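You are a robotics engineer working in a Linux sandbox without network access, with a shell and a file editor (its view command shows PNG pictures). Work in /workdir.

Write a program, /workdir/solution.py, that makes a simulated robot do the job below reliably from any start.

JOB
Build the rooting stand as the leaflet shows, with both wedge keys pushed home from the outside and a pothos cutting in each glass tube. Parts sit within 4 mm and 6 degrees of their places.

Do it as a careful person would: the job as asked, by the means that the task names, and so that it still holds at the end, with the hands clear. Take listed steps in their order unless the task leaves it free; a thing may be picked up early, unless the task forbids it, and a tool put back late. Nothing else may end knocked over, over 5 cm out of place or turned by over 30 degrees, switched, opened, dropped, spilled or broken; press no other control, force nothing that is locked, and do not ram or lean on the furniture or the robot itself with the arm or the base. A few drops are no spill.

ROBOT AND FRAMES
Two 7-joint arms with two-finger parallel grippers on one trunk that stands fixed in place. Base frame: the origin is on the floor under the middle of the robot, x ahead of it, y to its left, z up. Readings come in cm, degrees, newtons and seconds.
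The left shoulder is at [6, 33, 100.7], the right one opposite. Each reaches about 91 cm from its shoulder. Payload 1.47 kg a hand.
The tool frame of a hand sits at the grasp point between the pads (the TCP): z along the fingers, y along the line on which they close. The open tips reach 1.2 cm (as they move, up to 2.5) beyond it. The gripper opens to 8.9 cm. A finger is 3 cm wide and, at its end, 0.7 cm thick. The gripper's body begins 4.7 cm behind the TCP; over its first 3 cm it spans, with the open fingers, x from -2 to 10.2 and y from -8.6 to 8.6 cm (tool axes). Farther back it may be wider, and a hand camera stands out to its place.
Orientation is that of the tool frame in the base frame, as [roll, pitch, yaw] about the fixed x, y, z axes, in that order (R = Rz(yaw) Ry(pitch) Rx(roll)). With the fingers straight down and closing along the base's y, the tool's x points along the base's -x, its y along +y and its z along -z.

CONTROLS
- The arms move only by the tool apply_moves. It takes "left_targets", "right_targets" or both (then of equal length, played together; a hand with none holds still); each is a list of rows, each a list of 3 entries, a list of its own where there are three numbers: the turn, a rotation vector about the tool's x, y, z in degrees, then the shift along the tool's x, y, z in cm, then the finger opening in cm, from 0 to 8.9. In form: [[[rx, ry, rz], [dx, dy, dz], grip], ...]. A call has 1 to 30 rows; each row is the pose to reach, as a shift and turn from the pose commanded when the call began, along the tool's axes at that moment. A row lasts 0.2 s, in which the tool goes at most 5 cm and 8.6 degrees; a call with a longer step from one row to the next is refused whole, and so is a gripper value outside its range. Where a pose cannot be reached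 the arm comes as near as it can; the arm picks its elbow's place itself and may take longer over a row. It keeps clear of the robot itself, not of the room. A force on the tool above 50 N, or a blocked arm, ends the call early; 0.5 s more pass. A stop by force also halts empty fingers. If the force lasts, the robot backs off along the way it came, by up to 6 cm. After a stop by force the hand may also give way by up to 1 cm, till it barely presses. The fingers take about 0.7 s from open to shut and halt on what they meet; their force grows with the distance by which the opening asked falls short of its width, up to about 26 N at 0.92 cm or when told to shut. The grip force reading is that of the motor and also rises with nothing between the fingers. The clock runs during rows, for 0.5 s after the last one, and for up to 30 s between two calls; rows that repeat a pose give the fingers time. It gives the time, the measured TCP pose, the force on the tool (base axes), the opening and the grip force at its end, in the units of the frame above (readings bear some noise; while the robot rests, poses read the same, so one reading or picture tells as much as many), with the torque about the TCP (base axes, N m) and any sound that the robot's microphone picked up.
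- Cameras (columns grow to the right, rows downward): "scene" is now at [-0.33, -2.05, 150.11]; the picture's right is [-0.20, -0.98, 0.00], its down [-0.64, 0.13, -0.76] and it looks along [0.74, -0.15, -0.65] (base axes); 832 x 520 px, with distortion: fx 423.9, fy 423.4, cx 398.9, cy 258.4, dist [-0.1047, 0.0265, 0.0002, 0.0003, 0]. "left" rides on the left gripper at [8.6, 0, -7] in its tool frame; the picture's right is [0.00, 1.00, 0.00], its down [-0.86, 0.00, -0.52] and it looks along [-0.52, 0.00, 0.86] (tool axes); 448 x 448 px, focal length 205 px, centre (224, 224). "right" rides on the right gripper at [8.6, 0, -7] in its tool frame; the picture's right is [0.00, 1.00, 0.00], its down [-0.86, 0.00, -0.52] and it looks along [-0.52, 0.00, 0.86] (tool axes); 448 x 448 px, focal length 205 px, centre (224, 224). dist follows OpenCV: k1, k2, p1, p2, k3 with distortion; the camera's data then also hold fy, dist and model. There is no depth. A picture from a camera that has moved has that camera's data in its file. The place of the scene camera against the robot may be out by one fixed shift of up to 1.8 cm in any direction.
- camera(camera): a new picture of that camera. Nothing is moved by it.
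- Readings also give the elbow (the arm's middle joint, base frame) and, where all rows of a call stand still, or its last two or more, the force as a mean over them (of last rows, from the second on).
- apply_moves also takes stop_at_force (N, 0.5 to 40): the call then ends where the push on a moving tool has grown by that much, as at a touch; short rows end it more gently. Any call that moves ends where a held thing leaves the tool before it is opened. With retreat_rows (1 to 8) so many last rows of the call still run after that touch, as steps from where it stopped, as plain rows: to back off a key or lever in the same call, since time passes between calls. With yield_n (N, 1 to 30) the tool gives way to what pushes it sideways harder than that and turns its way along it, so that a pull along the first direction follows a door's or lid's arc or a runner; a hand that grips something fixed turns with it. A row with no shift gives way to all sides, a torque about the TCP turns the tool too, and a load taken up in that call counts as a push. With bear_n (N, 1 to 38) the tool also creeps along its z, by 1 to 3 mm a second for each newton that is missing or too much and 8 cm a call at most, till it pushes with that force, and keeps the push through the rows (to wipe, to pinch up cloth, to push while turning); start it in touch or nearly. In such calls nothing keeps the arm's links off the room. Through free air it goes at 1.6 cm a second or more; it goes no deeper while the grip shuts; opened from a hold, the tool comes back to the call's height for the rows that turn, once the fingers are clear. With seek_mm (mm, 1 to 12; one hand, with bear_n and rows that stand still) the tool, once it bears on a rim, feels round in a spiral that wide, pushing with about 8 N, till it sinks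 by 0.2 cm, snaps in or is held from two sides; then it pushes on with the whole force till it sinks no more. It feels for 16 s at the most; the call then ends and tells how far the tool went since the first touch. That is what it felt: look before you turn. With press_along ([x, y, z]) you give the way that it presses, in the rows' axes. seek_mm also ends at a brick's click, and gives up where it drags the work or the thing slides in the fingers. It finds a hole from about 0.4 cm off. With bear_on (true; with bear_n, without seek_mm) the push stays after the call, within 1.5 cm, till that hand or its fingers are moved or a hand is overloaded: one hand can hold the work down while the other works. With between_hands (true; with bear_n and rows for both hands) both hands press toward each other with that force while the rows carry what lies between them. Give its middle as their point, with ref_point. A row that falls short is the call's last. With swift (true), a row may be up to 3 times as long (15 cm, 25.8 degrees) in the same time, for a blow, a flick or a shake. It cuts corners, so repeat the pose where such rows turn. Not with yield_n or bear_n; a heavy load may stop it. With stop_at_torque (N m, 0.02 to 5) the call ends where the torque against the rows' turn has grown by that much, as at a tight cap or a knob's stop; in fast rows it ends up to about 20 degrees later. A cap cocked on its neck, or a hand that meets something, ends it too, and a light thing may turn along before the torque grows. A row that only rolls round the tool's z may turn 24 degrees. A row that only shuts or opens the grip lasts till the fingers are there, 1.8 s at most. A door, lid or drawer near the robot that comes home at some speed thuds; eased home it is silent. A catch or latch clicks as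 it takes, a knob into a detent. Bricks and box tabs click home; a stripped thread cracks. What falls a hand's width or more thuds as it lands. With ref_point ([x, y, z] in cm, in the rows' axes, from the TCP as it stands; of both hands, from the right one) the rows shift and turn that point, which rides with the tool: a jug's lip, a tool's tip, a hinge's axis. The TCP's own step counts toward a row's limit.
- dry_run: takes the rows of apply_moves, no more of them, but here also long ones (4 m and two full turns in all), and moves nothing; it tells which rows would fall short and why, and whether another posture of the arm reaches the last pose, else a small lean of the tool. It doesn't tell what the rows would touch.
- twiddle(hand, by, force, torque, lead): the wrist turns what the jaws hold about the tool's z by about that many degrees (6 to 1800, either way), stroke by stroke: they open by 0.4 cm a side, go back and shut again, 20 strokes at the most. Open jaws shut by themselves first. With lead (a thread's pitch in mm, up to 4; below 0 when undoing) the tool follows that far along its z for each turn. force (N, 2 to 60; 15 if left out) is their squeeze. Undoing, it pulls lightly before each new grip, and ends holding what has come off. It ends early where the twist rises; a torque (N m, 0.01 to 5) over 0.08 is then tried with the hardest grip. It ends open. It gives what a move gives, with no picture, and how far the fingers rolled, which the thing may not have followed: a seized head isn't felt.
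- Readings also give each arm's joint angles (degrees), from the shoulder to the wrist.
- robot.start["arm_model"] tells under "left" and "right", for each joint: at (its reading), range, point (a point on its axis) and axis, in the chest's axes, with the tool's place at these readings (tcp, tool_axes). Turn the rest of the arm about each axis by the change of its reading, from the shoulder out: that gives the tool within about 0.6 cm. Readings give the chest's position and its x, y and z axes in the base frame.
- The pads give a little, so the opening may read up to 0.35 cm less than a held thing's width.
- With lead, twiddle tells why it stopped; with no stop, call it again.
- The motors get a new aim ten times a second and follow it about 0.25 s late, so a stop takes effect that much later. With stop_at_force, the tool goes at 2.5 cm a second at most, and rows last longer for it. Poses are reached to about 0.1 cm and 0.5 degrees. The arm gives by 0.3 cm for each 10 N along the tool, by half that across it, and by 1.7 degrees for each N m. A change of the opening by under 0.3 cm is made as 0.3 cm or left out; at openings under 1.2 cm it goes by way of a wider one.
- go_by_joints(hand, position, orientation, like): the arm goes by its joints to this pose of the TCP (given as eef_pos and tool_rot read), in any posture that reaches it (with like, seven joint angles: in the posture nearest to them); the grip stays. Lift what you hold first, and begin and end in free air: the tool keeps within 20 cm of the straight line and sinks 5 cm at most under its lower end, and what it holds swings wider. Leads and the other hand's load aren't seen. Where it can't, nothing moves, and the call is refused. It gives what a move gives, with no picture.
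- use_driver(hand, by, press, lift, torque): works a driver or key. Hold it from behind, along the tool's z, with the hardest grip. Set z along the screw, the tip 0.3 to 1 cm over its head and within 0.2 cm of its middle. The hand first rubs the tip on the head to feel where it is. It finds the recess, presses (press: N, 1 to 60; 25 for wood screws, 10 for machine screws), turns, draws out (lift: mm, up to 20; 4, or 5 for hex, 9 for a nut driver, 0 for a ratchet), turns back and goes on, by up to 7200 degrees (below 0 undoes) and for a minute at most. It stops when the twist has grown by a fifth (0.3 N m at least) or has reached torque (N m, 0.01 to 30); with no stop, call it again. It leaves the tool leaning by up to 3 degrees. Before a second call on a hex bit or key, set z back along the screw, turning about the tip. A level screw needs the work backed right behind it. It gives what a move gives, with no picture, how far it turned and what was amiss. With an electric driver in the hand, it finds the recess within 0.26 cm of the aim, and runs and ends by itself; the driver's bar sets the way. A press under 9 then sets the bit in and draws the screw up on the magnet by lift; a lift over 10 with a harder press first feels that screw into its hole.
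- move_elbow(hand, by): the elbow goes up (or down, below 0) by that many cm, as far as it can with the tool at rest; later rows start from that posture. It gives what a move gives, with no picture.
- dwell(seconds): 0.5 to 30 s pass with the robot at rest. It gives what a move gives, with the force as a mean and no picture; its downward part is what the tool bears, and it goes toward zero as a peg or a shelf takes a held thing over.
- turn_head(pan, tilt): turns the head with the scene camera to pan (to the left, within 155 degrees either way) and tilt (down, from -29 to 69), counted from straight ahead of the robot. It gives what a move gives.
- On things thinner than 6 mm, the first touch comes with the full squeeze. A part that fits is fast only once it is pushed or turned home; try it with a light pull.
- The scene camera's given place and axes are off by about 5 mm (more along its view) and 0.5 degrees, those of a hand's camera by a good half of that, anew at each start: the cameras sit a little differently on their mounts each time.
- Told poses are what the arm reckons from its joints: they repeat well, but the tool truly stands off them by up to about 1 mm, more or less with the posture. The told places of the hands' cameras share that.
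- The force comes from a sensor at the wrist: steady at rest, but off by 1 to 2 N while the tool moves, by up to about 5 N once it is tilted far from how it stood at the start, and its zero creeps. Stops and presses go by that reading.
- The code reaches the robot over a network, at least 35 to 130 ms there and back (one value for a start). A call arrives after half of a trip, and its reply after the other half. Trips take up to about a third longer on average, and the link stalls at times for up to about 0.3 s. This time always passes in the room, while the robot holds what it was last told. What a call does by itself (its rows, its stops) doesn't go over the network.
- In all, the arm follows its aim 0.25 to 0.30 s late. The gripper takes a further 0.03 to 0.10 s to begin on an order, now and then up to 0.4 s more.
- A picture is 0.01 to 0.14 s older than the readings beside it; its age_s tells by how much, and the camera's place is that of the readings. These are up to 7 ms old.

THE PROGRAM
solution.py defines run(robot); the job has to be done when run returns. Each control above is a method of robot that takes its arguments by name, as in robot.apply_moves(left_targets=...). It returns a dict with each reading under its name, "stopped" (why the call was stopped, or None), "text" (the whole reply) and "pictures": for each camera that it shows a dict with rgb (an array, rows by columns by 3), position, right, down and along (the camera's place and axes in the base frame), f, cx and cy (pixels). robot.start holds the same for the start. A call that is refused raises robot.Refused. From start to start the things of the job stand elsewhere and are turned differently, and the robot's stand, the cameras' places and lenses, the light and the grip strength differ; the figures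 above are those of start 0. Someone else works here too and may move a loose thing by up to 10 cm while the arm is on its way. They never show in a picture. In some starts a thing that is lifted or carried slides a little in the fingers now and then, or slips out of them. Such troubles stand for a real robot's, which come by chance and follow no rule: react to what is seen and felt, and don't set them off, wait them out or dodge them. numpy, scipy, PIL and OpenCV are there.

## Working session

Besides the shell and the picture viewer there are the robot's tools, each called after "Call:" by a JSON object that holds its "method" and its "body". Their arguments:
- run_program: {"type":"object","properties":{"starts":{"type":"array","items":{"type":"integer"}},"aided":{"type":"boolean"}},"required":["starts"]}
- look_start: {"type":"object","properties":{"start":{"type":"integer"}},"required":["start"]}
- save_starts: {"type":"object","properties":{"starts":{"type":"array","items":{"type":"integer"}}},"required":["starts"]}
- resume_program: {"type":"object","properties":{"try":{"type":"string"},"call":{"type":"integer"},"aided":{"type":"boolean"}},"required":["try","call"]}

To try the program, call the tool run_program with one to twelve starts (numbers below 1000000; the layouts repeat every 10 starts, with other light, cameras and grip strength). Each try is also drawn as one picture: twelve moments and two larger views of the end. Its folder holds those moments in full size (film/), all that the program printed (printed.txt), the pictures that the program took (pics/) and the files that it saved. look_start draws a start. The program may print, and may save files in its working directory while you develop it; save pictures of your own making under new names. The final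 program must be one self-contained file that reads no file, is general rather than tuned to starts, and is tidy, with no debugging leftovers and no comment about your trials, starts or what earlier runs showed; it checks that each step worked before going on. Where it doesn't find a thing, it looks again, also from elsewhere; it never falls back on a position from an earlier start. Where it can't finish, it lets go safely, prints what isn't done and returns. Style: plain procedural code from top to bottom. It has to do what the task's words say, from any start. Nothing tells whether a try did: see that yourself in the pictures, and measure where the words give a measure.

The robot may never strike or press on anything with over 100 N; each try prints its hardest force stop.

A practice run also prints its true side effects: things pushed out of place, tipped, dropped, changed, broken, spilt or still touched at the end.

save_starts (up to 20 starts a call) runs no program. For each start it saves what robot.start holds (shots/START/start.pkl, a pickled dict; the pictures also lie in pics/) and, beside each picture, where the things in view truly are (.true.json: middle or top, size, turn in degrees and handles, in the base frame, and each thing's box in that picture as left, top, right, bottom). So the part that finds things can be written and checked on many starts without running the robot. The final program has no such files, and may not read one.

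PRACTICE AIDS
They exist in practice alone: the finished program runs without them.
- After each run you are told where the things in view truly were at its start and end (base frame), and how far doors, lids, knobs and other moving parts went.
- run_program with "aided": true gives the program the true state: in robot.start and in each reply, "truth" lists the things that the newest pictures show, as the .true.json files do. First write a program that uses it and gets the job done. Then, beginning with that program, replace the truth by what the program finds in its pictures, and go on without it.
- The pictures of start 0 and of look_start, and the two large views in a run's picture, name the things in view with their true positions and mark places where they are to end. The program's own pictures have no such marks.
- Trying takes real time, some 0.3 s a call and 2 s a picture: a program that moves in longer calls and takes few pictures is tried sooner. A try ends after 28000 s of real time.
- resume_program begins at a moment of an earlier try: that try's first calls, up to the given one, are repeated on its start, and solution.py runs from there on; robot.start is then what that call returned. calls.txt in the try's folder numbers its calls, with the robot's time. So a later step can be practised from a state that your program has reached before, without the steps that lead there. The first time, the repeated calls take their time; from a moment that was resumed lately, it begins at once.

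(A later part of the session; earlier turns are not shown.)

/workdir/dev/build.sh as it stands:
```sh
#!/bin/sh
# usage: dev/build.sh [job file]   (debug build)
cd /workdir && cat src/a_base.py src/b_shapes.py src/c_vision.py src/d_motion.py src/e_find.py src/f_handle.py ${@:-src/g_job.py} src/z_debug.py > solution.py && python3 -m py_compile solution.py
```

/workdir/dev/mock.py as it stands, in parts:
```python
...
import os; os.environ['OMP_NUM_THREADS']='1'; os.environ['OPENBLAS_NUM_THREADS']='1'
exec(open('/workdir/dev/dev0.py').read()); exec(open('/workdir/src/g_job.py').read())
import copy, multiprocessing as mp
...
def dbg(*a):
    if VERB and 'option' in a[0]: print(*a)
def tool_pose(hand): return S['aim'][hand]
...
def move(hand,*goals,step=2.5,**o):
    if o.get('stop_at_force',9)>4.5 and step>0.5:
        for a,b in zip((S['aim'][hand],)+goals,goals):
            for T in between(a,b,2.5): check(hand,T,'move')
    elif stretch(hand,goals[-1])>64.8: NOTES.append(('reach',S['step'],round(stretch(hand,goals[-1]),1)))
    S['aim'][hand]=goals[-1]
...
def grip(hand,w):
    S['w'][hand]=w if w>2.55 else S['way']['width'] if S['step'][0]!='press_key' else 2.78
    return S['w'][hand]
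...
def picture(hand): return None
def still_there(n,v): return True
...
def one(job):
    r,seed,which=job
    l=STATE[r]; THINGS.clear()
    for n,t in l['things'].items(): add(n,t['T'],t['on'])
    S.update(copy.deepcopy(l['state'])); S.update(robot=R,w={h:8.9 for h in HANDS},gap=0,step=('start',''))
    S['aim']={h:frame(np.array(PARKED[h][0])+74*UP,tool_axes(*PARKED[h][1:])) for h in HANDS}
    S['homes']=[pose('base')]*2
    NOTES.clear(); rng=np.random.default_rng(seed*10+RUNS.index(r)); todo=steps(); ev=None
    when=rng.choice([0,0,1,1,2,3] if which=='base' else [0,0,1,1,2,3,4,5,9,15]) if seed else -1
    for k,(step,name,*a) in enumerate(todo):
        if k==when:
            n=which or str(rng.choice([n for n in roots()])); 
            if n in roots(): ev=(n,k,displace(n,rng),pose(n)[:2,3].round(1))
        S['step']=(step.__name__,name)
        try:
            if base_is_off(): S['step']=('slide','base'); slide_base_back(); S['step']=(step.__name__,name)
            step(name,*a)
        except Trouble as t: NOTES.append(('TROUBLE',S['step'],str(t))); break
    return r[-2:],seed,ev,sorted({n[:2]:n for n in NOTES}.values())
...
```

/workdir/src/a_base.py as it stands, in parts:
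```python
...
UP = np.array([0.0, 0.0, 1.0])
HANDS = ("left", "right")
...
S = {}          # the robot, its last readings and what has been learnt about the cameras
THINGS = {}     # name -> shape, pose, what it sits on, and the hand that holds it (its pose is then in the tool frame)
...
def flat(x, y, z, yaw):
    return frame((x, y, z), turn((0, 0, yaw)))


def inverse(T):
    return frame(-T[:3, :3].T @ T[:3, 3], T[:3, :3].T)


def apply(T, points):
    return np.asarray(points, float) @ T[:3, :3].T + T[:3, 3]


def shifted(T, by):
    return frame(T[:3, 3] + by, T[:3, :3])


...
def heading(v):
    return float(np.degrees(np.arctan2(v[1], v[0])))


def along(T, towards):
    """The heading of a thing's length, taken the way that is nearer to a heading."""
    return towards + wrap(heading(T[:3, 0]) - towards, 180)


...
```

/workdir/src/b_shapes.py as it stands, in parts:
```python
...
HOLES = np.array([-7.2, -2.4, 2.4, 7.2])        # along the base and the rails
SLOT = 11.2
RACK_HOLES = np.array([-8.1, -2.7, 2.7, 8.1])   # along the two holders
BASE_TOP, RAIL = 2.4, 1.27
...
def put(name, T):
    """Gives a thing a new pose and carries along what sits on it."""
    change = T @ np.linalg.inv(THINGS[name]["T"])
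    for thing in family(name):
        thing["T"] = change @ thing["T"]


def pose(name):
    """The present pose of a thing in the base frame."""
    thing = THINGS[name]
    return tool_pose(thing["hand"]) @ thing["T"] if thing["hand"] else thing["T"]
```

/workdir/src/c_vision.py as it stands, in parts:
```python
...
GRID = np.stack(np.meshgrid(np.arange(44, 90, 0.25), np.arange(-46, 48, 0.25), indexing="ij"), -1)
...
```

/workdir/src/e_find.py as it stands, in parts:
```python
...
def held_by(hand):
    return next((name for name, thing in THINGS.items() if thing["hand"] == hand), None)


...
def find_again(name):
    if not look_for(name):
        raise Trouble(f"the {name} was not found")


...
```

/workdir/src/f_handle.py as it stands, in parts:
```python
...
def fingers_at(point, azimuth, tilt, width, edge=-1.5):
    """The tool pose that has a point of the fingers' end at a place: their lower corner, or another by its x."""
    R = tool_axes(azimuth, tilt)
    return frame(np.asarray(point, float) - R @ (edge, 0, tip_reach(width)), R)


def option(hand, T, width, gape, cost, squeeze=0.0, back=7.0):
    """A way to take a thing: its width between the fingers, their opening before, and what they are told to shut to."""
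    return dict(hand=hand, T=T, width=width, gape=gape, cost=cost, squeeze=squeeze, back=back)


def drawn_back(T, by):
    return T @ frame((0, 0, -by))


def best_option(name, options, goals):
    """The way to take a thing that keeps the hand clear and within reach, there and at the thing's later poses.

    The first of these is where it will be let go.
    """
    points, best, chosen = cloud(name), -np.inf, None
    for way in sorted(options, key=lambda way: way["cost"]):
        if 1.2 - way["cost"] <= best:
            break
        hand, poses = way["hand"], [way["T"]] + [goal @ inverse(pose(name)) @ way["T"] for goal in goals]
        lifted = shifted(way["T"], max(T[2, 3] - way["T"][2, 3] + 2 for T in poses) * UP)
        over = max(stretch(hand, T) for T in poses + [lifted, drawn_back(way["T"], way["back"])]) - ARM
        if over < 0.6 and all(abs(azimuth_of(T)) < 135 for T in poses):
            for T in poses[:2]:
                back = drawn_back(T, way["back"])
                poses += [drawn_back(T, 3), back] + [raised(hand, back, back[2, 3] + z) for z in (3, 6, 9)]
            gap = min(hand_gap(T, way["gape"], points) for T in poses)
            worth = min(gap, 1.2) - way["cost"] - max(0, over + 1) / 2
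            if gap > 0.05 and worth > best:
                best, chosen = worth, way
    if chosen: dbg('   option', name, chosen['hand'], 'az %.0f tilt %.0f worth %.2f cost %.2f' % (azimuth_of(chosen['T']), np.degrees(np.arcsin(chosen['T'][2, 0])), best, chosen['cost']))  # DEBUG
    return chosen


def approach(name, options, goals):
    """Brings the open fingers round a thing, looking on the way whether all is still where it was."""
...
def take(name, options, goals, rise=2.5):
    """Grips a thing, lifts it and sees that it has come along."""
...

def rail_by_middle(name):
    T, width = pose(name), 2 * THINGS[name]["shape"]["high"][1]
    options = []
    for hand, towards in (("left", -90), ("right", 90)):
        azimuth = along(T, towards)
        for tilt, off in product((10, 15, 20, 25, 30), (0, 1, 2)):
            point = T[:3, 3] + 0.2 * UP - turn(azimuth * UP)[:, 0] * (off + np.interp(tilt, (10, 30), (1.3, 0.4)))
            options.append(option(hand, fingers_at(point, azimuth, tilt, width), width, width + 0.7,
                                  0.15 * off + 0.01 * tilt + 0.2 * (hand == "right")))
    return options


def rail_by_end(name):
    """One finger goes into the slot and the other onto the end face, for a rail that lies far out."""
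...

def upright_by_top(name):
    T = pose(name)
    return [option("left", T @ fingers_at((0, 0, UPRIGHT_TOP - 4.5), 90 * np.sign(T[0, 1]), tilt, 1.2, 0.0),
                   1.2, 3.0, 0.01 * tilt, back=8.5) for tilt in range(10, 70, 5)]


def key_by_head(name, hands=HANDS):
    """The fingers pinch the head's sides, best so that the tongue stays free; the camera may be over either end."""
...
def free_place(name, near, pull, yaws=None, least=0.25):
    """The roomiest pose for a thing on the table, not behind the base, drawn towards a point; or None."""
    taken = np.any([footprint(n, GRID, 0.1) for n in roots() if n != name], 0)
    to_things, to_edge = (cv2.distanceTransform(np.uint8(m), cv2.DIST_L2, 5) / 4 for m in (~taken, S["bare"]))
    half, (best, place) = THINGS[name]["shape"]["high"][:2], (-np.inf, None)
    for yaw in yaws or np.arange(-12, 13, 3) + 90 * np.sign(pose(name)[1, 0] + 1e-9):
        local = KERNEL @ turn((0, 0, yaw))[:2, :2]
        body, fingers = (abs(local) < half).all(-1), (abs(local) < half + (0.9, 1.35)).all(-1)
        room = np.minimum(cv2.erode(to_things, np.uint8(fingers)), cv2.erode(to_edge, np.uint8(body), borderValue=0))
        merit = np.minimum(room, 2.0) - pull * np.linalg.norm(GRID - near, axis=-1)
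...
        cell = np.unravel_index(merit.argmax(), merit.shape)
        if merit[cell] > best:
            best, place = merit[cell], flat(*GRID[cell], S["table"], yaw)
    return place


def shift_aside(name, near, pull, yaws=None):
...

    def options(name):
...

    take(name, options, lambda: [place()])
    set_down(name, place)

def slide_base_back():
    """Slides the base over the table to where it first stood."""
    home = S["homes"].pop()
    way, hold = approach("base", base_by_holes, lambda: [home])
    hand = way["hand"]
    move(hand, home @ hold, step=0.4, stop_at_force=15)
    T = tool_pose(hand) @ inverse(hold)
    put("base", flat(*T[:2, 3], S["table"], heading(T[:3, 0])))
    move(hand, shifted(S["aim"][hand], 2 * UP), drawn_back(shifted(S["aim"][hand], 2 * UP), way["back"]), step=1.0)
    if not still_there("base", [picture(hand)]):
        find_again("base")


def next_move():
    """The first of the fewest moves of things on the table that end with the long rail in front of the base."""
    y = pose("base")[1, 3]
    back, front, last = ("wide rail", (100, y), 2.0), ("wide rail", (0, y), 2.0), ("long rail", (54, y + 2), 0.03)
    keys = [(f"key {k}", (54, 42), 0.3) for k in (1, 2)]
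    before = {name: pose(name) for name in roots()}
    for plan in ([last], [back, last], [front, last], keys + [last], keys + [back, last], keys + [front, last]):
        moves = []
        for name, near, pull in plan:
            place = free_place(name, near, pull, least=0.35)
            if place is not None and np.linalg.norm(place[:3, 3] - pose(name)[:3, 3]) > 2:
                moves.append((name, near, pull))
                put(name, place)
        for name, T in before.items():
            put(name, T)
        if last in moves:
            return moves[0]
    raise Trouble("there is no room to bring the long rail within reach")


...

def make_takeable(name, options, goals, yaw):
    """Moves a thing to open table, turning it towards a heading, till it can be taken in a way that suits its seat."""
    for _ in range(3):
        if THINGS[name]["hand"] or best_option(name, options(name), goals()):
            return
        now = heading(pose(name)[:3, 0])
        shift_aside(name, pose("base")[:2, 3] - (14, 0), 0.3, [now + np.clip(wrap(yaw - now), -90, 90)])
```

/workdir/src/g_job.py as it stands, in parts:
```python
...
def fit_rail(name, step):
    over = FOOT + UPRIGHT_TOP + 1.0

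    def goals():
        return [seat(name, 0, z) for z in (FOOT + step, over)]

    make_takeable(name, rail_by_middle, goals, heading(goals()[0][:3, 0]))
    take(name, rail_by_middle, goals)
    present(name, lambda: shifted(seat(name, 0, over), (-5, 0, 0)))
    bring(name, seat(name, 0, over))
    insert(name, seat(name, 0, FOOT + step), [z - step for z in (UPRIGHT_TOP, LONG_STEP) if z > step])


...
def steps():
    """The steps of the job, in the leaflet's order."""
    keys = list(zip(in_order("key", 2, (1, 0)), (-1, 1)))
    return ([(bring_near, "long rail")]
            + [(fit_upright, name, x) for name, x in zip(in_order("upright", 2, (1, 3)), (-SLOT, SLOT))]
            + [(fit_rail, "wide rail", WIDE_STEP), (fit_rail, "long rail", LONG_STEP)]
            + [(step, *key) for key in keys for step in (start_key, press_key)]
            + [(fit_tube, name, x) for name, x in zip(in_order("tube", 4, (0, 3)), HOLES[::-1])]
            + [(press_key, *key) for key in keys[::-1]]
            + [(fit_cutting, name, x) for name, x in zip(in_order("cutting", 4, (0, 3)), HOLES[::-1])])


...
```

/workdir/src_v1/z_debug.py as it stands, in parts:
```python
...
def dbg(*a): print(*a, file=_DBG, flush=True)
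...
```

```bash
cd /workdir && cp -r src src_v2 && python3 - <<'E'
def sub(f, a, b, n=1):
    s=open(f).read(); assert s.count(a)>=1, (f,a); open(f,'w').write(s.replace(a,b) if n==0 else s.replace(a,b,n))
def cut(f, a, b, new=''):
    s=open(f).read(); i=s.index(a); j=s.index(b,i); open(f,'w').write(s[:i]+new+s[j:])
f='src/f_handle.py'
cut(f,'def rail_by_middle(','def upright_by_top(','''def board_by_holes(name):
    """The corners of the fingers reach into two holes of a rail or the base, and pinch the wood between them."""
    T, top, options = pose(name), THINGS[name]["shape"]["high"][2], []
    middle = flat(*T[:3, 3], along(T, -90) + 90)
    for hand, tilt, aside in product(HANDS, (45, 38, 31, 25, 20, 53, 60), (0, -4.8, 4.8)):
        depth = min(1.05, 1.15 * np.sin(np.radians(2 * tilt)))
        corner = apply(middle, (-depth / np.tan(np.radians(2 * tilt)), aside, top - depth))
        options.append(option(hand, fingers_at(corner, heading(middle[:3, 0]), tilt, WEB), WEB, 3.4,
                              0.015 * abs(tilt - 45) + 0.2 * abs(aside) + 0.3 * (hand == "right")))
    return options


''')
cut(f,'def slide_base_back(','def make_takeable(','''def slide_base_back():
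    """Takes the base, just clear of the table, back to where it first stood."""
    home = S["homes"].pop()
    way, hold = approach("base", board_by_holes, lambda: [home])
    hand = way["hand"]
    if abs(grip(hand, 0) - WEB) < 0.3:
        move(hand, shifted(S["aim"][hand], 0.5 * UP), shifted(home @ hold, 0.5 * UP), step=0.4, stop_at_force=18)
        T = tool_pose(hand) @ inverse(hold)
        put("base", flat(*T[:2, 3], S["table"], heading(T[:3, 0])))
        move(hand, pose("base") @ hold, step=0.15)
    grip(hand, way["gape"])
    move(hand, drawn_back(S["aim"][hand], way["back"]), step=1.5)
    if not still_there("base", [picture(hand)]):
        find_again("base")


''')
sub(f,'''        return key_by_head(name) if "key" in name else rail_by_middle(name) + rail_by_end(name)

    take(name, options,''','''XX''')
sub(f,'''    def options(name):
XX''','''    take(name, key_by_head if "key" in name else board_by_holes,''')
sub(f,'''    for way in sorted(options, key=lambda way: way["cost"]):''','''    for way in sorted((way for way in options if not held_by(way["hand"])), key=lambda way: way["cost"]):''')
sub('src/b_shapes.py','SLOT = 11.2\n','SLOT, WEB = 11.2, 1.95                          # the slots\' place, and the wood between two holes\n')
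f='src/g_job.py'
sub(f,'rail_by_middle','board_by_holes',0)
sub(f,'(-5, 0, 0)','(-7, 0, 0)')
sub(f,'''    return ([(bring_near, "long rail")]
            + [(fit_upright''','''    return ([(fit_upright''')
sub('dev/mock.py','''[0,0,1,1,2,3] if which=='base' else [0,0,1,1,2,3,4,5,9,15]''','''[0,0,1,2] if which=='base' else [0,0,1,2,2,3,3,4,8,14]''')
sub('dev/mock.py',"w if w>2.55 else","w if w>2.55 else")
E
dev/build.sh; python3 dev/mock.py 0; python3 dev/mock.py 0 any 48 | head -7;  python3 dev/mock.py 0 any 49 | head -7; time python3 dev/mock.py 8 "long rail" | cut -c1-260
```

```text
49 0 None [('TROUBLE', ('fit_rail', 'long rail'), 'the long rail cannot be reached')]
1 of 10
   option upright 1 left az 2 tilt 40 worth 0.71 cost 0.40
   option upright 2 left az 2 tilt 10 worth 1.10 cost 0.10
   option wide rail left az 5 tilt 45 worth 1.20 cost 0.00
   option wide rail left az 5 tilt 45 worth 1.20 cost 0.00
   option long rail left az 1 tilt 31 worth 0.62 cost 0.21
   option long rail left az 1 tilt 31 worth 0.62 cost 0.21
   option key 1 left az 106 tilt -24 worth 0.96 cost 0.24
   option upright 1 left az -30 tilt 40 worth 0.71 cost 0.40
   option upright 2 left az -30 tilt 10 worth 1.08 cost 0.10
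   option wide rail left az 6 tilt 45 worth 1.20 cost 0.00
   option wide rail left az 6 tilt 45 worth 1.20 cost 0.00
('49', 0, None, [('TROUBLE', ('fit_rail', 'long rail'), 'the long rail cannot be reached')])
42 1 ('long rail', 3, array([ 4.1, -1.4]), array([85.2,  2.6])) [('reach', ('fit_rail', 'long rail'), 65.1)]
54 1 ('long rail', 0, array([-1.3, -6.1]), array([80.6, -8.5])) [('TROUBLE', ('fit_rail', 'long rail'), 'the long rail cannot be reached')]
49 1 ('long rail', 3, array([ 4.4, -2.2]), array([86.1, -4.1])) [('TROUBLE', ('fit_rail', 'long rail'), 'the long rail cannot be reached')]
49 2 None [('TROUBLE', ('fit_rail', 'long rail'), 'the long rail cannot be reached')]
40 3 ('long rail', 0, array([ 3.6, -3.9]), array([83.2, -2.5])) [('reach', ('fit_rail', 'long rail'), 65.2)]
51 3 ('long rail', 3, array([7. , 3.2]), array([86.2,  9.6])) [('reach', ('fit_rail', 'long rail'), 65.4)]
46 3 ('long rail', 2, array([ 3.3, -3.3]), array([85.3,  0.8])) [('TROUBLE', ('fit_rail', 'long rail'), 'the long rail cannot be reached')]
48 3 ('long rail', 1, array([ 3.3, -5.8]), array([84. , -2.3])) [('TROUBLE', ('fit_rail', 'long rail'), 'the long rail cannot be reached')]
49 3 None [('TROUBLE', ('fit_rail', 'long rail'), 'the long rail cannot be reached')]
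43 4 ('long rail', 3, array([3. , 0.9]), array([84.4,  6.4])) [('reach', ('fit_rail', 'long rail'), 64.9)]
54 5 ('long rail', 2, array([-1. , -3.9]), array([80.9, -6.3])) [('reach', ('fit_rail', 'long rail'), 65.9)]
46 5 ('long rail', 2, array([-1.1, -6.7]), array([80.8, -2.6])) [('TROUBLE', ('fit_rail', 'long rail'), 'the long rail cannot be reached')]
49 5 None [('TROUBLE', ('fit_rail', 'long rail'), 'the long rail cannot be reached')]
54 6 ('long rail', 3, array([ 1.7, -7.6]), array([ 83.5, -10. ])) [('reach', ('fit_rail', 'long rail'), 65.0)]
48 6 ('long rail', 2, array([ 4.5, -6.3]), array([85.2, -2.9])) [('TROUBLE', ('fit_rail', 'long rail'), 'the long rail cannot be reached')]
49 6 ('long rail', 0, array([ 2.8, -6.2]), array([84.5, -8.1])) [('TROUBLE', ('fit_rail', 'long rail'), 'the long rail cannot be reached')]
40 7 ('long rail', 3, array([-0.9, -5.2]), array([78.7, -3.8])) [('TROUBLE', ('fit_rail', 'long rail'), 'the long rail cannot be reached')]
54 7 ('long rail', 0, array([-0.1, -9.8]), array([ 81.8, -12.1])) [('TROUBLE', ('fit_rail', 'long rail'), 'the long rail cannot be reached')]
49 7 ('long rail', 0, array([3.5, 0.8]), array([85.2, -1.1])) [('TROUBLE', ('fit_rail', 'long rail'), 'the long rail cannot be reached')]
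49 8 None [('TROUBLE', ('fit_rail', 'long rail'), 'the long rail cannot be reached')]
20 of 80
real	1m55.106s
user	3m43.516s
sys	0m0.243s
```

```bash
cd /workdir && python3 - <<'E'
def sub(f, a, b, n=1):
    s=open(f).read(); assert s.count(a)>=1, (f,a); open(f,'w').write(s.replace(a,b) if n==0 else s.replace(a,b,n))
old=open('src_v2/f_handle.py').read()
part=old[old.index('def next_move('):old.index('def make_takeable(')]
f='src/f_handle.py'
sub(f,'def make_takeable(',part+'def make_takeable(')
sub(f,'''        body, fingers = (abs(local) < half).all(-1), (abs(local) < half + (0.9, 1.35)).all(-1)''','''        body, fingers = (abs(local) < half).all(-1), (abs(local) < half + (1.3 if "key" in name else 0.4)).all(-1)''')
sub('src/g_job.py','''    return ([(fit_upright''','''    return ([(bring_near, "long rail")]
            + [(fit_upright''')
sub('dev/mock.py','''[0,0,1,2] if which=='base' else [0,0,1,2,2,3,3,4,8,14]''','''[0,0,1,1,2,3] if which=='base' else [0,0,1,1,2,3,4,5,9,15]''')
sub('dev/mock.py','''    if VERB and 'option' in a[0]: print(*a)''','''    if VERB and 'option' in a[0]: print(*a, pose(a[1])[:2,3].round(1))''')
E
dev/build.sh; python3 dev/mock.py 0; for r in 40 51 42 43 54 45 46 47 48 49; do python3 dev/mock.py 0 any $r | grep rail | uniq | awk '{printf "%s %s t%s w%s %s%s%s; ",$2,substr($4,1,1),$8,$10,$13,$14,$15}'; echo; done; time python3 dev/mock.py 8 "long rail" | cut -c1-260
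```

```text
0 of 10
long l t45 w1.20 [79.61.4]; wide l t45 w1.20 [56.84.8]; long l t45 w1.20 [50.810.2]; 
long l t45 w1.20 [79.26.4]; wide l t45 w1.20 [55.19.]; long l t45 w1.20 [51.8-22.; 
long l t45 w1.20 [81.14.1]; wide l t45 w1.20 [55.8.4]; long l t45 w1.20 [61.214.]; 
wide l t45 w1.20 [55.35.9]; long l t45 w1.20 [81.45.5]; wide l t45 w1.20 [62.6.3]; long l t45 w1.20 [54.6.2]; 
long l t45 w1.20 [81.9-2.4]; wide l t45 w1.20 [58.16.6]; long l t45 w1.20 [51.82.5]; 
long l t45 w1.20 [81.18.2]; wide l t45 w1.20 [56.75.7]; long l t45 w1.20 [50.510.5]; 
long l t45 w1.20 [81.94.2]; wide l t45 w1.20 [57.63.]; long l t45 w1.20 [50.512.]; 
long l t45 w1.20 [81.4.1]; wide l t45 w1.20 [58.83.6]; long l t45 w1.20 [51.59.8]; 
long l t45 w1.20 [80.73.4]; wide l t45 w1.20 [58.31.7]; long l t45 w1.20 [51.54.]; 
long l t45 w1.20 [81.7-1.9]; wide l t45 w1.20 [60.4.2]; long l t45 w1.20 [51.20.5]; 
0 of 80
real	2m32.241s
user	4m56.662s
sys	0m0.241s
```

```bash
cd /workdir && python3 - <<'E'
def sub(f, a, b, n=1):
    s=open(f).read(); assert s.count(a)>=1, (f,a); open(f,'w').write(s.replace(a,b) if n==0 else s.replace(a,b,n))
f='src/f_handle.py'
sub(f,'''        merit[(room < least) | (GRID[..., 0] > min(pose("base")[0, 3], 68))] = -np.inf''','''        merit[(room < least) | (GRID[..., 0] > min(x, 68)) | (GRID[..., 1] < y - 10)] = -np.inf''')
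sub(f,'''    half, (best, place) = THINGS[name]["shape"]["high"][:2], (-np.inf, None)''','''    half, (x, y), (best, place) = THINGS[name]["shape"]["high"][:2], pose("base")[:2, 3], (-np.inf, None)''')
sub(f,'''on the table, not behind the base, drawn''','''on the table, not behind or right of the base, drawn''')
E
python3 dev/mock.py 0; python3 dev/mock.py 0 any 51 | head -4; dev/build.sh
```

```text
0 of 10
   option long rail left az 1 tilt 45 worth 1.20 cost 0.00 [79.2  6.4]
   option upright 1 left az 5 tilt 40 worth 0.71 cost 0.40 [73.4 30.5]
   option upright 2 left az 5 tilt 10 worth 1.10 cost 0.10 [72.9 36.1]
   option wide rail left az 4 tilt 45 worth 1.20 cost 0.00 [55.1  9. ]
```

Call:
{"method": "run_program", "body": {"starts": [62,66,68,69], "aided": true}}

```text
start 62: the program ran to its end; ended at 776 s after 486 calls; force stops 0; side effects: none; picture: runs/017_start62/film.png
truly, at the start (base frame, cm): stand base middle [70.3, 4.9, 75.2], turned -99.0 degrees; stepped upright middle [71.3, 33.9, 81.7], turned -91.0 degrees; wedge key middle [56.8, 27.0, 75.2], turned -78.0 degrees; stepped upright middle [71.2, 28.3, 81.7], turned -91.0 degrees; wedge key middle [64.6, 35.8, 75.2], turned 91.0 degrees; wide rail middle [55.0, 8.4, 74.7], turned -90.0 degrees; long rail middle [81.0, 4.0, 74.7], turned -90.0 degrees; glass tube middle [55.8, -18.5, 81.3], turned -77.0 degrees; pothos cutting middle [58.7, -26.3, 82.4], turned -27.0 degrees; glass tube middle [61.1, -17.3, 81.3], turned -77.0 degrees; pothos cutting middle [64.0, -27.0, 82.4], turned 13.0 degrees; glass tube middle [66.3, -16.0, 81.3], turned -77.0 degrees; pothos cutting middle [69.4, -27.7, 82.4], turned -12.0 degrees; glass tube middle [71.6, -14.7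, 81.3], turned -77.0 degrees; pothos cutting middle [74.7, -28.4, 82.4], turned 3.0 degrees; brown box right front ear middle [54.9, -61.3, 74.1], turned to -0.0 degrees (shut 90.0, open 0.0)
truly, at the end (base frame, cm): stand base middle [70.3, 4.9, 75.2], turned -99.0 degrees; stepped upright middle [72.0, 16.0, 82.3], turned -99.0 degrees; wedge key middle [68.5, -6.4, 88.1], turned -99.0 degrees; stepped upright middle [68.6, -6.1, 82.3], turned -100.0 degrees; wedge key middle [72.1, 16.3, 88.1], turned 83.0 degrees; wide rail middle [70.3, 4.9, 80.5], turned -99.0 degrees; long rail middle [70.3, 4.9, 86.2], turned -99.0 degrees; glass tube middle [71.4, 12.0, 81.5], turned -100.0 degrees; pothos cutting middle [71.4, 12.1, 89.3], turned -29.0 degrees; glass tube middle [70.7, 7.3, 81.5], turned -98.0 degrees; pothos cutting middle [70.7, 7.4, 89.3], turned 10.0 degrees; glass tube middle [69.9, 2.6, 81.5], turned -99.0 degrees; pothos cutting middle [69.9, 2.6, 89.3], turned -15.0 degrees; glass tube middle [69.2, -2.2, 81.5], turned -98.0 degrees; pothos cutting middle [69.2, -2.2, 89.3], turned 1.0 degrees; cutting holder middle [66.7, -27.3, 77.7], turned -97.0 degrees
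truly, parts that move: brown box right front ear turns from 90 (shut) to 0 (open) degrees: -0 at the start, -0 to -0 on the way, -0 at the end
Try 1: the key 2 cannot be reached
Try 2: the key 2 cannot be reached
Try 1: the key 1 is not home
Try 1: the tube 1 could not be carried to its place
Try 2: the tube 1 could not be carried to its place
The rooting stand is built.

start 66: the program ran to its end; ended at 514 s after 404 calls; force stops 0; side effects: none; picture: runs/017_start66/film.png
truly, at the start (base frame, cm): stand base middle [71.2, 7.3, 75.2], turned -87.0 degrees; stepped upright middle [71.6, 32.0, 81.7], turned -86.0 degrees; wedge key middle [54.5, 24.6, 75.2], turned -95.0 degrees; stepped upright middle [71.9, 26.4, 81.7], turned -86.0 degrees; wedge key middle [63.0, 36.0, 75.2], turned 55.0 degrees; wide rail middle [57.6, 3.1, 74.7], turned -96.0 degrees; long rail middle [81.8, 4.3, 74.7], turned -91.0 degrees; glass tube middle [57.0, -16.0, 81.3], turned -93.0 degrees; pothos cutting middle [61.3, -31.4, 82.4], turned 2.0 degrees; glass tube middle [62.3, -16.3, 81.3], turned -93.0 degrees; pothos cutting middle [66.3, -29.4, 82.4], turned 42.0 degrees; glass tube middle [67.7, -16.6, 81.3], turned -93.0 degrees; pothos cutting middle [71.3, -27.3, 82.4], turned 17.0 degrees; glass tube middle [73.1, -16.9, 81.3], turned -93.0 degrees; pothos cutting middle [76.3, -25.3, 82.4], turned 32.0 degrees; cutting holder middle [68.8, -28.3, 77.7], turned -68.0 degrees
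truly, at the end (base frame, cm): stand base middle [72.5, 7.3, 75.2], turned -83.0 degrees; stepped upright middle [71.1, 18.3, 82.3], turned -83.0 degrees; wedge key middle [54.5, 24.6, 75.2], turned -95.0 degrees; stepped upright middle [73.7, -3.8, 82.3], turned -83.0 degrees; wedge key middle [63.0, 36.0, 75.2], turned 55.0 degrees; wide rail middle [64.0, 0.8, 74.6], turned -91.0 degrees; long rail middle [65.7, 5.6, 76.0], turned -83.0 degrees; glass tube middle [57.0, -16.0, 81.3], turned -93.0 degrees; pothos cutting middle [61.3, -31.4, 82.4], turned 2.0 degrees; glass tube middle [62.3, -16.3, 81.3], turned -93.0 degrees; pothos cutting middle [66.3, -29.4, 82.4], turned 42.0 degrees; glass tube middle [67.7, -16.6, 81.3], turned -93.0 degrees; pothos cutting middle [71.3, -27.3, 82.4], turned 17.0 degrees; glass tube middle [73.1, -16.9, 81.3], turned -93.0 degrees; pothos cutting middle [76.3, -25.3, 82.4], turned 32.0 degrees; cutting holder middle [68.8, -28.3, 77.7], turned -68.0 degrees
Try 1: the long rail slipped out of the fingers
Try 1: the fingers could not be brought to the wide rail
Try 2: the fingers could not be brought to the wide rail
Try 3: the fingers could not be brought to the wide rail
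Try 4: the fingers could not be brought to the wide rail
Try 5: the fingers could not be brought to the wide rail
Try 6: the fingers could not be brought to the wide rail
Stopped: the wide rail is not in its place. Not done: wide rail, long rail, key 2, key 1, tube 1, tube 2, tube 3, tube 4, cutting 1, cutting 2, cutting 3, cutting 4.

start 68: the program ran to its end; ended at 414 s after 302 calls; force stops 0; side effects: none; picture: runs/017_start68/film.png
truly, at the start (base frame, cm): stand base middle [69.2, 2.0, 75.2], turned -88.0 degrees; stepped upright middle [73.3, 35.0, 81.7], turned -88.0 degrees; wedge key middle [68.5, 22.1, 75.2], turned -73.0 degrees; stepped upright middle [73.5, 29.4, 81.7], turned -88.0 degrees; wedge key middle [61.1, 19.7, 75.2], turned 87.0 degrees; wide rail middle [58.2, 1.6, 74.7], turned -85.0 degrees; long rail middle [80.7, 3.3, 74.7], turned -89.0 degrees; glass tube middle [55.8, -18.9, 81.3], turned -91.0 degrees; pothos cutting middle [64.7, -28.1, 82.4], turned -23.0 degrees; glass tube middle [61.2, -19.0, 81.3], turned -91.0 degrees; pothos cutting middle [70.1, -28.4, 82.4], turned 17.0 degrees; glass tube middle [66.6, -19.0, 81.3], turned -91.0 degrees; pothos cutting middle [75.5, -28.6, 82.4], turned -8.0 degrees; glass tube middle [72.0, -19.1, 81.3], turned -91.0 degrees; pothos cutting middle [80.8, -28.9, 82.4], turned 7.0 degrees; cutting holder middle [72.8, -28.5, 77.7], turned -93.0 degrees
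truly, at the end (base frame, cm): stand base middle [69.2, 1.9, 75.2], turned -88.0 degrees; stepped upright middle [68.7, 13.1, 82.3], turned -88.0 degrees; wedge key middle [69.6, -10.5, 88.1], turned -90.0 degrees; stepped upright middle [69.6, -9.3, 82.3], turned -88.0 degrees; wedge key middle [61.1, 19.7, 75.2], turned 87.0 degrees; wide rail middle [69.2, 1.9, 80.5], turned -88.0 degrees; long rail middle [69.2, 1.9, 86.2], turned -88.0 degrees; glass tube middle [55.8, -18.9, 81.3], turned -91.0 degrees; pothos cutting middle [64.7, -28.1, 82.4], turned -23.0 degrees; glass tube middle [61.2, -19.0, 81.3], turned -91.0 degrees; pothos cutting middle [70.1, -28.4, 82.4], turned 17.0 degrees; glass tube middle [66.6, -19.0, 81.3], turned -91.0 degrees; pothos cutting middle [75.5, -28.6, 82.4], turned -8.0 degrees; glass tube middle [72.0, -19.1, 81.3], turned -91.0 degrees; pothos cutting middle [80.8, -28.9, 82.4], turned 7.0 degrees; tube holder middle [63.9, -19.0, 75.5], turned -91.0 degrees
Try 1: the key 2 is not home
Try 2: the key 2 is not home
Try 3: the key 2 is not home
Try 4: the key 2 is not home
Try 5: the key 2 is not home
Try 6: the key 2 is not home
Stopped: the key 2 is not in its place. Not done: key 2, key 1, tube 1, tube 2, tube 3, tube 4, cutting 1, cutting 2, cutting 3, cutting 4.

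start 69: the program ran to its end; ended at 816 s after 499 calls; force stops 0; side effects: none; picture: runs/017_start69/film.png
truly, at the start (base frame, cm): stand base middle [71.8, 8.3, 75.2], turned -89.0 degrees; stepped upright middle [78.7, 33.4, 81.7], turned -120.0 degrees; wedge key middle [56.2, 26.1, 75.2], turned -123.0 degrees; stepped upright middle [75.8, 28.6, 81.7], turned -120.0 degrees; wedge key middle [51.9, 19.0, 75.2], turned 78.0 degrees; wide rail middle [60.0, 4.2, 74.7], turned -83.0 degrees; long rail middle [81.7, -1.8, 74.7], turned -90.0 degrees; glass tube middle [57.4, -14.1, 81.3], turned -89.0 degrees; pothos cutting middle [58.5, -28.6, 82.4], turned -11.0 degrees; glass tube middle [62.8, -14.0, 81.3], turned -89.0 degrees; pothos cutting middle [63.8, -27.7, 82.4], turned 29.0 degrees; glass tube middle [68.2, -13.9, 81.3], turned -89.0 degrees; pothos cutting middle [69.1, -26.9, 82.4], turned 4.0 degrees; glass tube middle [73.6, -13.8, 81.3], turned -89.0 degrees; pothos cutting middle [74.5, -26.0, 82.4], turned 19.0 degrees; brown box right front ear middle [54.9, -61.3, 74.1], turned to -0.0 degrees (shut 90.0, open 0.0)
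truly, at the end (base frame, cm): stand base middle [71.8, 8.2, 75.2], turned -89.0 degrees; stepped upright middle [71.7, 19.4, 82.3], turned -89.0 degrees; wedge key middle [71.9, -3.2, 88.1], turned -88.0 degrees; stepped upright middle [71.9, -3.0, 82.3], turned -91.0 degrees; wedge key middle [52.0, 18.8, 75.2], turned 77.0 degrees; wide rail middle [71.8, 8.2, 80.5], turned -89.0 degrees; long rail middle [71.9, 8.2, 86.2], turned -89.0 degrees; glass tube middle [57.4, -14.1, 81.3], turned -89.0 degrees; pothos cutting middle [58.5, -28.6, 82.4], turned -11.0 degrees; glass tube middle [62.8, -14.0, 81.3], turned -89.0 degrees; pothos cutting middle [63.8, -27.7, 82.4], turned 29.0 degrees; glass tube middle [68.2, -13.9, 81.3], turned -89.0 degrees; pothos cutting middle [69.1, -26.9, 82.4], turned 4.0 degrees; glass tube middle [73.6, -13.8, 81.3], turned -89.0 degrees; pothos cutting middle [74.5, -26.0, 82.4], turned 19.0 degrees; cutting holder middle [66.5, -27.3, 77.7], turned -81.0 degrees
truly, parts that move: brown box right front ear turns from 90 (shut) to 0 (open) degrees: -0 at the start, -0 to -0 on the way, -0 at the end
Try 1: the base has been moved
Try 1: the stand does not show where it should
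Try 2: the stand does not show where it should
Try 3: the stand does not show where it should
Try 4: the stand does not show where it should
Try 5: the stand does not show where it should
Try 6: the stand does not show where it should
Stopped: the key 2 is not in its place. Not done: key 2, tube 1, tube 2, tube 3, tube 4, key 1, cutting 1, cutting 2, cutting 3, cutting 4.
```

```bash
cd /workdir; cat > dev/s.sh <<'E'
#!/bin/sh
# usage: s.sh run [from-call to-call]  : short log
awk -v a=${2:-0} -v b=${3:-99999} '/^#/{n=substr($1,2)+0} n>=a&&n<=b' /workdir/runs/$1/dbg.txt | grep -E "${4:-tap|end |held|there|option|TROUBLE|touch|gap|sits|LOOKED|MISSING|lean|across|pic|short|left the}" | sed -E 's/^#([0-9]+) +([0-9.]+) pic (.)[a-z]+ ([0-9]+)/#\1 \3\4/' | awk '/^#[0-9]+ [lr][0-9]+$/{printf "%s ",$0;next}{print}' | sed -E 's/ +/ /g' | cut -c1-${5:-190}
E
chmod +x dev/s.sh; dev/s.sh 017_start62 0 330
```

```text
#5 r000 #7 r001 #9 r002 #13 l003 #16 l004 #19 l005 #23 l006 #27 l007 #28 r008 option long rail left az 0 tilt 45 worth 1.20 cost 0.00
#33 l009 there? long rail 0.93 0.93 293 1 [-0.13 0.03 0.03] 0.00
#35 l010 there? long rail 0.92 0.92 181 1 [ 0.01 -0.03 0.06] -0.06
#38 l011 held long rail [0.94 0.87 0.86 0.31 0.30 0.33 0.27 0.14] 205 [0.07 0.08 -0.13] [0.01 -0.04 0.17]
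 across left [-0.00 0.05 -0.00]
#40 l012 held long rail [0.94 0.88 0.85 0.29 0.29 0.28 0.04 0.10] 196 [0.00 0.00 0.00] [-0.01 0.02 0.01]
#45 l013 there? long rail 0.95 0.95 290 1 [-0.02 -0. 0.04] 0.09
 option upright 1 left az -0 tilt 40 worth 0.71 cost 0.40
#50 l014 lean? upright 1 [0.78 -0.19 0.04 -0.01 -0.11] False
 there? upright 1 0.71 0.72 60 1 [ 0.01 -0.02 -0.04] 0.28
#52 l015 there? upright 1 0.76 0.64 45 1 [-0.04 -0.05 -0.01] -0.32
#55 l016 #56 r017 held upright 1 [0.59 0.55 0.49 0.44 0.44 0.38 0.32 0.28] 136 [0.05 -0.04 0.10] [0.06 0.01 0.02]
#58 l018 there? base 0.92 0.92 201 1 [-0.03 0.04 -0.06] 0.01
#59 r019 held upright 1 [0.62 0.64 0.61 0.58 0.34 0.32 0.27 0.27] 143 [-0.00 0.01 -0.16] [-0.94 0.04 0.01]
 tap upright 1 1.5 (0, 0) [0.13 0.04 0.93] [-0.03 -0.08 0.09]
 end upright 1 [0.09 -0.04 0.01] [-0.05 -0.18 0.09]
#66 l020 there? base 0.92 0.92 226 1 [-0.04 -0.06 -0.07] -0.13
 sits upright 1 [0.82 0.65 0.36 0.39] [0.00 -0.01 0.02]
 option upright 2 left az -0 tilt 10 worth 1.10 cost 0.10
#70 l021 lean? upright 2 [0.75 -0.08 -0.04 0.04 -0.08] False
 there? upright 2 0.88 0.75 54 1 [ 0.03 0.01 -0.03] 0.03
#72 l022 there? upright 2 0.80 0.81 89 1 [ 0. -0.04 -0.07] 0.16
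#75 l023 #76 r024 held upright 2 [0.68 0.65 0.57 0.60 0.43 0.39 0.41 0.39] 149 [0.03 -0.01 -0.03] [-0.00 0.08 -0.02]
 across left [-0.00 0.02 -0.00]
#78 l025 there? base 0.66 0.72 200 7 [ 0.07 -0.04 0.06] -0.02
#79 r026 held upright 2 [0.69 0.61 0.56 0.48 0.44 0.49 0.51 0.46] 162 [0.00 -0.02 0.01] [0.03 0.09 -0.02]
 tap upright 2 1.5 (0, 0) [0.00 -0.01 0.93] [-0.04 0.13 0.29]
 end upright 2 [-0.02 -0.03 -0.12] [-0.15 0.05 0.27]
#86 l027 there? base 0.81 0.81 211 1 [-0.02 -0.03 -0.05] 0.17
 sits upright 2 [0.77 0.62 0.44 0.39] [0.02 -0.01 -0.01]
 option wide rail left az -0 tilt 45 worth 1.20 cost 0.00
 option wide rail left az -0 tilt 45 worth 1.20 cost 0.00
#91 l028 there? wide rail 0.91 0.91 294 1 [-0.04 -0.03 0.1 ] 0.03
#93 l029 there? wide rail 0.90 0.90 201 1 [-0.02 -0.02 0.09] -0.08
#96 l030 held wide rail [0.95 0.88 0.86 0.25 0.32 0.25 0.07 0.10] 202 [0.00 0.05 -0.12] [0.03 0.01 -0.03]
 across left [-0.00 0.00 -0.00]
#98 l031 there? base 0.80 0.80 133 1 [-0.08 0. -0.02] -0.14
 held wide rail [0.92 0.86 0.84 0.28 0.30 0.08 0.06 0.09] 190 [0.01 0.00 0.00] [-0.00 0.06 0.05]
 tap wide rail 9.88 (0, 0) [0.05 0.01 9.31] [0.01 -0.00 -0.02]
 tap wide rail 5.58 (0, 0) [0.04 -0.00 5.02] [0.01 -0.00 -0.02]
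 end wide rail [0.02 -0.04 0.10] [0.01 -0.00 0.08]
#108 l032 there? base 0.70 0.70 75 1 [ 0.03 -0.02 0.09] 0.08
 sits wide rail [0.74 0.26 0.42 0.24] [0.02 -0.00 -0.04]
 option long rail left az 0 tilt 45 worth 1.20 cost 0.00
 option long rail left az 0 tilt 45 worth 1.20 cost 0.00
#112 l033 there? long rail 0.96 0.96 291 1 [ 0.05 -0. 0.09] 0.04
#114 l034 there? long rail 0.92 0.92 174 1 [-0.05 -0.01 0.09] -0.17
#117 l035 held long rail [0.94 0.87 0.85 0.30 0.31 0.29 0.26 0.07] 197 [-0.00 0.06 -0.13] [0.01 -0.01 0.07]
 across left [0.00 -0.00 0.00]
#119 l036 there? base 0.73 0.73 85 1 [0.01 0.02 0.03] 0.00
 held long rail [0.94 0.86 0.84 0.25 0.27 0.25 0.03 0.04] 196 [0.01 0.00 0.00] [0.00 0.08 0.02]
 tap long rail 4.300000000000001 (0, 0) [0.03 0.00 3.76] [0.19 0.19 0.10]
 end long rail [0.03 -0.04 0.18] [0.03 0.11 0.05]
#127 l037 there? base 0.67 0.67 43 7 [ 0.01 -0.03 0.13] -0.02
 sits long rail [0.85 0.30 0.34 0.16] [0.01 0.01 0.00]
TROUBLE the key 2 cannot be reached
TROUBLE the key 2 cannot be reached
#132 l038 #136 l039 #140 l040 #144 r041 #146 r042 #149 r043 MISSING key 2 0.11 105
#154 l044 #158 l045 #162 l046 LOOKED FOR key 2 False [0.83, 0.72, 0.69, 0.66, 0.59, 0.53, 0.42, 0.38, 0.3, 0.27] [56.83 27.07 74.05]
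 option key 2 left az 101 tilt 0 worth 1.20 cost 0.00
#167 l047 there? key 2 0.81 0.81 64 1 [-0.05 0.01 -0.03] 0.91
#169 l048 there? key 2 0.74 0.74 68 1 [0.01 0. 0.05] -0.06
#172 l049 held key 2 [0.66 0.64 0.63 0.22 0.14 0.14 0.01 0.06] 58 [0.04 -0.02 -0.14] [-0.00 0.00 0.02]
 across left [-0.00 0.01 -0.00]
#174 l050 held key 2 [0.70 0.72 0.41 0.22 0.25 0.12 0.10 0.11] 62 [0.02 0.01 -0.08] [-0.00 2.26 0.00]
#179 l051 there? key 2 0.84 0.84 64 1 [-0.06 0.04 -0.04] -0.16
 option key 2 right az 81 tilt 0 worth 0.24 cost 0.00
 option key 2 right az 81 tilt 0 worth 0.24 cost 0.00
#185 r052 there? key 2 0.81 0.81 64 1 [ 0.1 -0. 0.01] -0.15
#187 r053 there? key 2 0.73 0.73 68 1 [-0.02 -0.04 0.01] -0.23
#190 r054 held key 2 [0.57 0.51 0.56 0.10 0.10 0.07 0.06 0.07] 60 [0.10 0.01 -0.10] [0.01 0.01 -0.02]
#192 r055 there? base 0.70 0.70 47 1 [0.1 0.08 0.2 ] 0.11
 held key 2 [0.48 0.52 0.64 0.17 0.06 0.24 0.16 0.16] 26 [-0.39 0.02 0.26] [0.01 1.00 -0.01]
#194 r056 there? base 0.62 0.17 43 7 [-0.07 0. 0.18] 0.18
 touch key 2 [2.90 0.05 0.19]
 end key 2 0 [1.14 0.00 0.31] [0.40 -0.30 -0.10]
#204 r057 there? base 0.61 0.38 59 7 [ 0.03 -0.03 0.22] -0.09
 gap key 2 [0.43 0.16 0.42 0.80 0.77 0.31 0.22 0.30] 66 [1.42 -0.14 0.00]
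#211 r058 there? base 0.65 0.23 58 7 [-0.02 0.06 0.19] -0.18
 gap key 2 [0.80 0.47 0.33 0.30 0.40 0.32 0.37 0.47] 46 [0.07 -0.12 0.00]
 option key 1 left az -89 tilt 0 worth 0.24 cost 0.00
 option key 1 left az -89 tilt 0 worth 0.24 cost 0.00
#216 l059 there? key 1 0.91 0.91 64 1 [ 0. -0.22 -0.02] -0.17
#218 l060 there? key 1 0.78 0.78 68 1 [-0.03 -0.1 0.03] 0.38
#221 l061 held key 1 [0.66 0.70 0.42 0.26 0.33 0.26 0.16 0.15] 59 [0.04 -0.01 -0.08] [0.00 2.70 0.01]
 across left [-0.00 0.01 -0.00]
#223 l062 there? base 0.59 0.21 45 7 [-0.07 -0.16 0.09] -0.28
 held key 1 [0.69 0.72 0.52 0.39 0.28 0.26 0.14 0.23] 28 [-0.04 0.01 -0.03] [-0.00 1.59 0.02]
#225 l063 there? base 0.58 0.24 42 7 [ 0.03 -0.03 0.1 ] 0.06
 touch key 1 [2.93 0.05 0.27]
 end key 1 0 [1.15 -0.04 0.35] [-0.20 1.20 0.00]
 end key 1 0.09 [1.11 0.03 0.38] [-0.20 0.00 0.10]
#238 l064 there? base 0.64 0.45 60 7 [0.11 0.04 0.21] 0.09
 gap key 1 [0.15 0.32 0.41 0.70 0.42 0.26 0.19 0.29] 63 [1.28 0.05 0.00]
#245 l065 there? base 0.72 0.72 59 1 [-0.07 0.05 0.1 ] 0.04
 gap key 1 [0.80 0.79 0.36 0.21 0.40 0.31 0.25 0.19] 47 [0.19 0.13 0.00]
TROUBLE the key 1 is not home
#248 l066 there? base 0.72 0.72 58 1 [ 0.02 -0.03 0.13] -0.00
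 gap key 1 [0.86 0.47 0.26 0.24 0.42 0.40 0.20 0.17] 65 [0.16 0.11 0.00]
 option tube 1 right az 13 tilt 50 worth 0.50 cost 0.00
#253 r067 there? tube 1 0.51 0.28 81 7 [-0.02 -0.01 0. ] -0.05
#255 r068 there? tube 1 0.58 0.22 67 7 [-0.04 0.03 0.06] 0.04
#258 r069 held tube 1 [0.74 0.66 0.57 0.36 0.44 0.36 0.19 0.28] 66 [0.03 -0.04 0.08] [0.12 0.04 -0.00]
 across right [0.00 -0.03 0.00]
#260 r070 there? base 0.50 0.48 75 7 [-0.14 0.05 0. ] 0.22
#265 l071 #269 l072 #273 l073 LOOKED FOR base False [0.74, 0.29, 0.26, 0.26, 0.25] [70.34 4.88 74.13]
#274 407.8 move r [70.51 12.10 102.19] e [-2.22 -6.22 2.99] [-0.2 0.0 -0.0] F [-0.1 0.7 0.8] [-0.07 0.15 -0.04] w 2.68 [-98 -45 118 82 4 35 48] elb 119 fell short 
TROUBLE the tube 1 could not be carried to its place
#275 408.9 move r [70.51 12.10 102.19] e [-2.24 -6.23 3.03] [-0.3 -0.1 -0.0] F [-0.1 0.8 0.7] [-0.08 0.15 -0.05] w 2.68 [-98 -45 118 82 4 35 48] elb 119 fell short 
TROUBLE the tube 1 could not be carried to its place
#277 r074 held tube 1 [0.84 0.74 0.71 0.41 0.36 0.22 0.23 0.24] 66 [0.01 -0.00 0.00] [0.07 0.03 -0.00]
#284 l075 #288 l076 #292 l077 #297 r078 #299 r079 #302 r080 option tube 1 right az 13 tilt 50 worth 0.50 cost 0.00
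#307 r081 there? tube 1 0.52 0.37 81 7 [0.04 0.04 0.02] -0.22
#309 r082 there? tube 1 0.57 0.24 67 7 [-0.05 0.06 0.04] -0.23
#312 r083 held tube 1 [0.57 0.47 0.39 0.35 0.38 0.28 0.18 0.28] 66 [0.02 -0.02 0.09] [0.03 -0.01 -0.00]
#314 r084 there? base 0.59 0.58 75 7 [-0.1 -0. 0.01] -0.06
 held tube 1 [0.71 0.62 0.56 0.42 0.38 0.36 0.25 0.37] 66 [-0.01 0.01 -0.10] [0.09 -0.00 0.00]
 tap tube 1 11.45 (0, 0) [0.03 0.04 10.91] [0.18 -0.12 0.06]
 tap tube 1 5.87 (0, 0) [0.06 0.04 5.27] [0.18 -0.12 0.06]
 end tube 1 [0.07 0.03 1.25] [0.18 -0.12 -0.04]
#323 r085 there? base 0.59 0.42 46 7 [ 0.01 0.02 -0.01] -0.13
 sits tube 1 [0.75 0.23 0.20 0.18] [-0.08 0.01 -0.01]
 option tube 2 right az 13 tilt 45 worth 0.86 cost 0.05
#327 r086 there? tube 2 0.58 0.55 72 7 [ 0.04 -0.13 0.05] 0.15
#329 r087 there? tube 2 0.67 0.25 67 7 [-0.06 0.07 -0.05] 0.10
```

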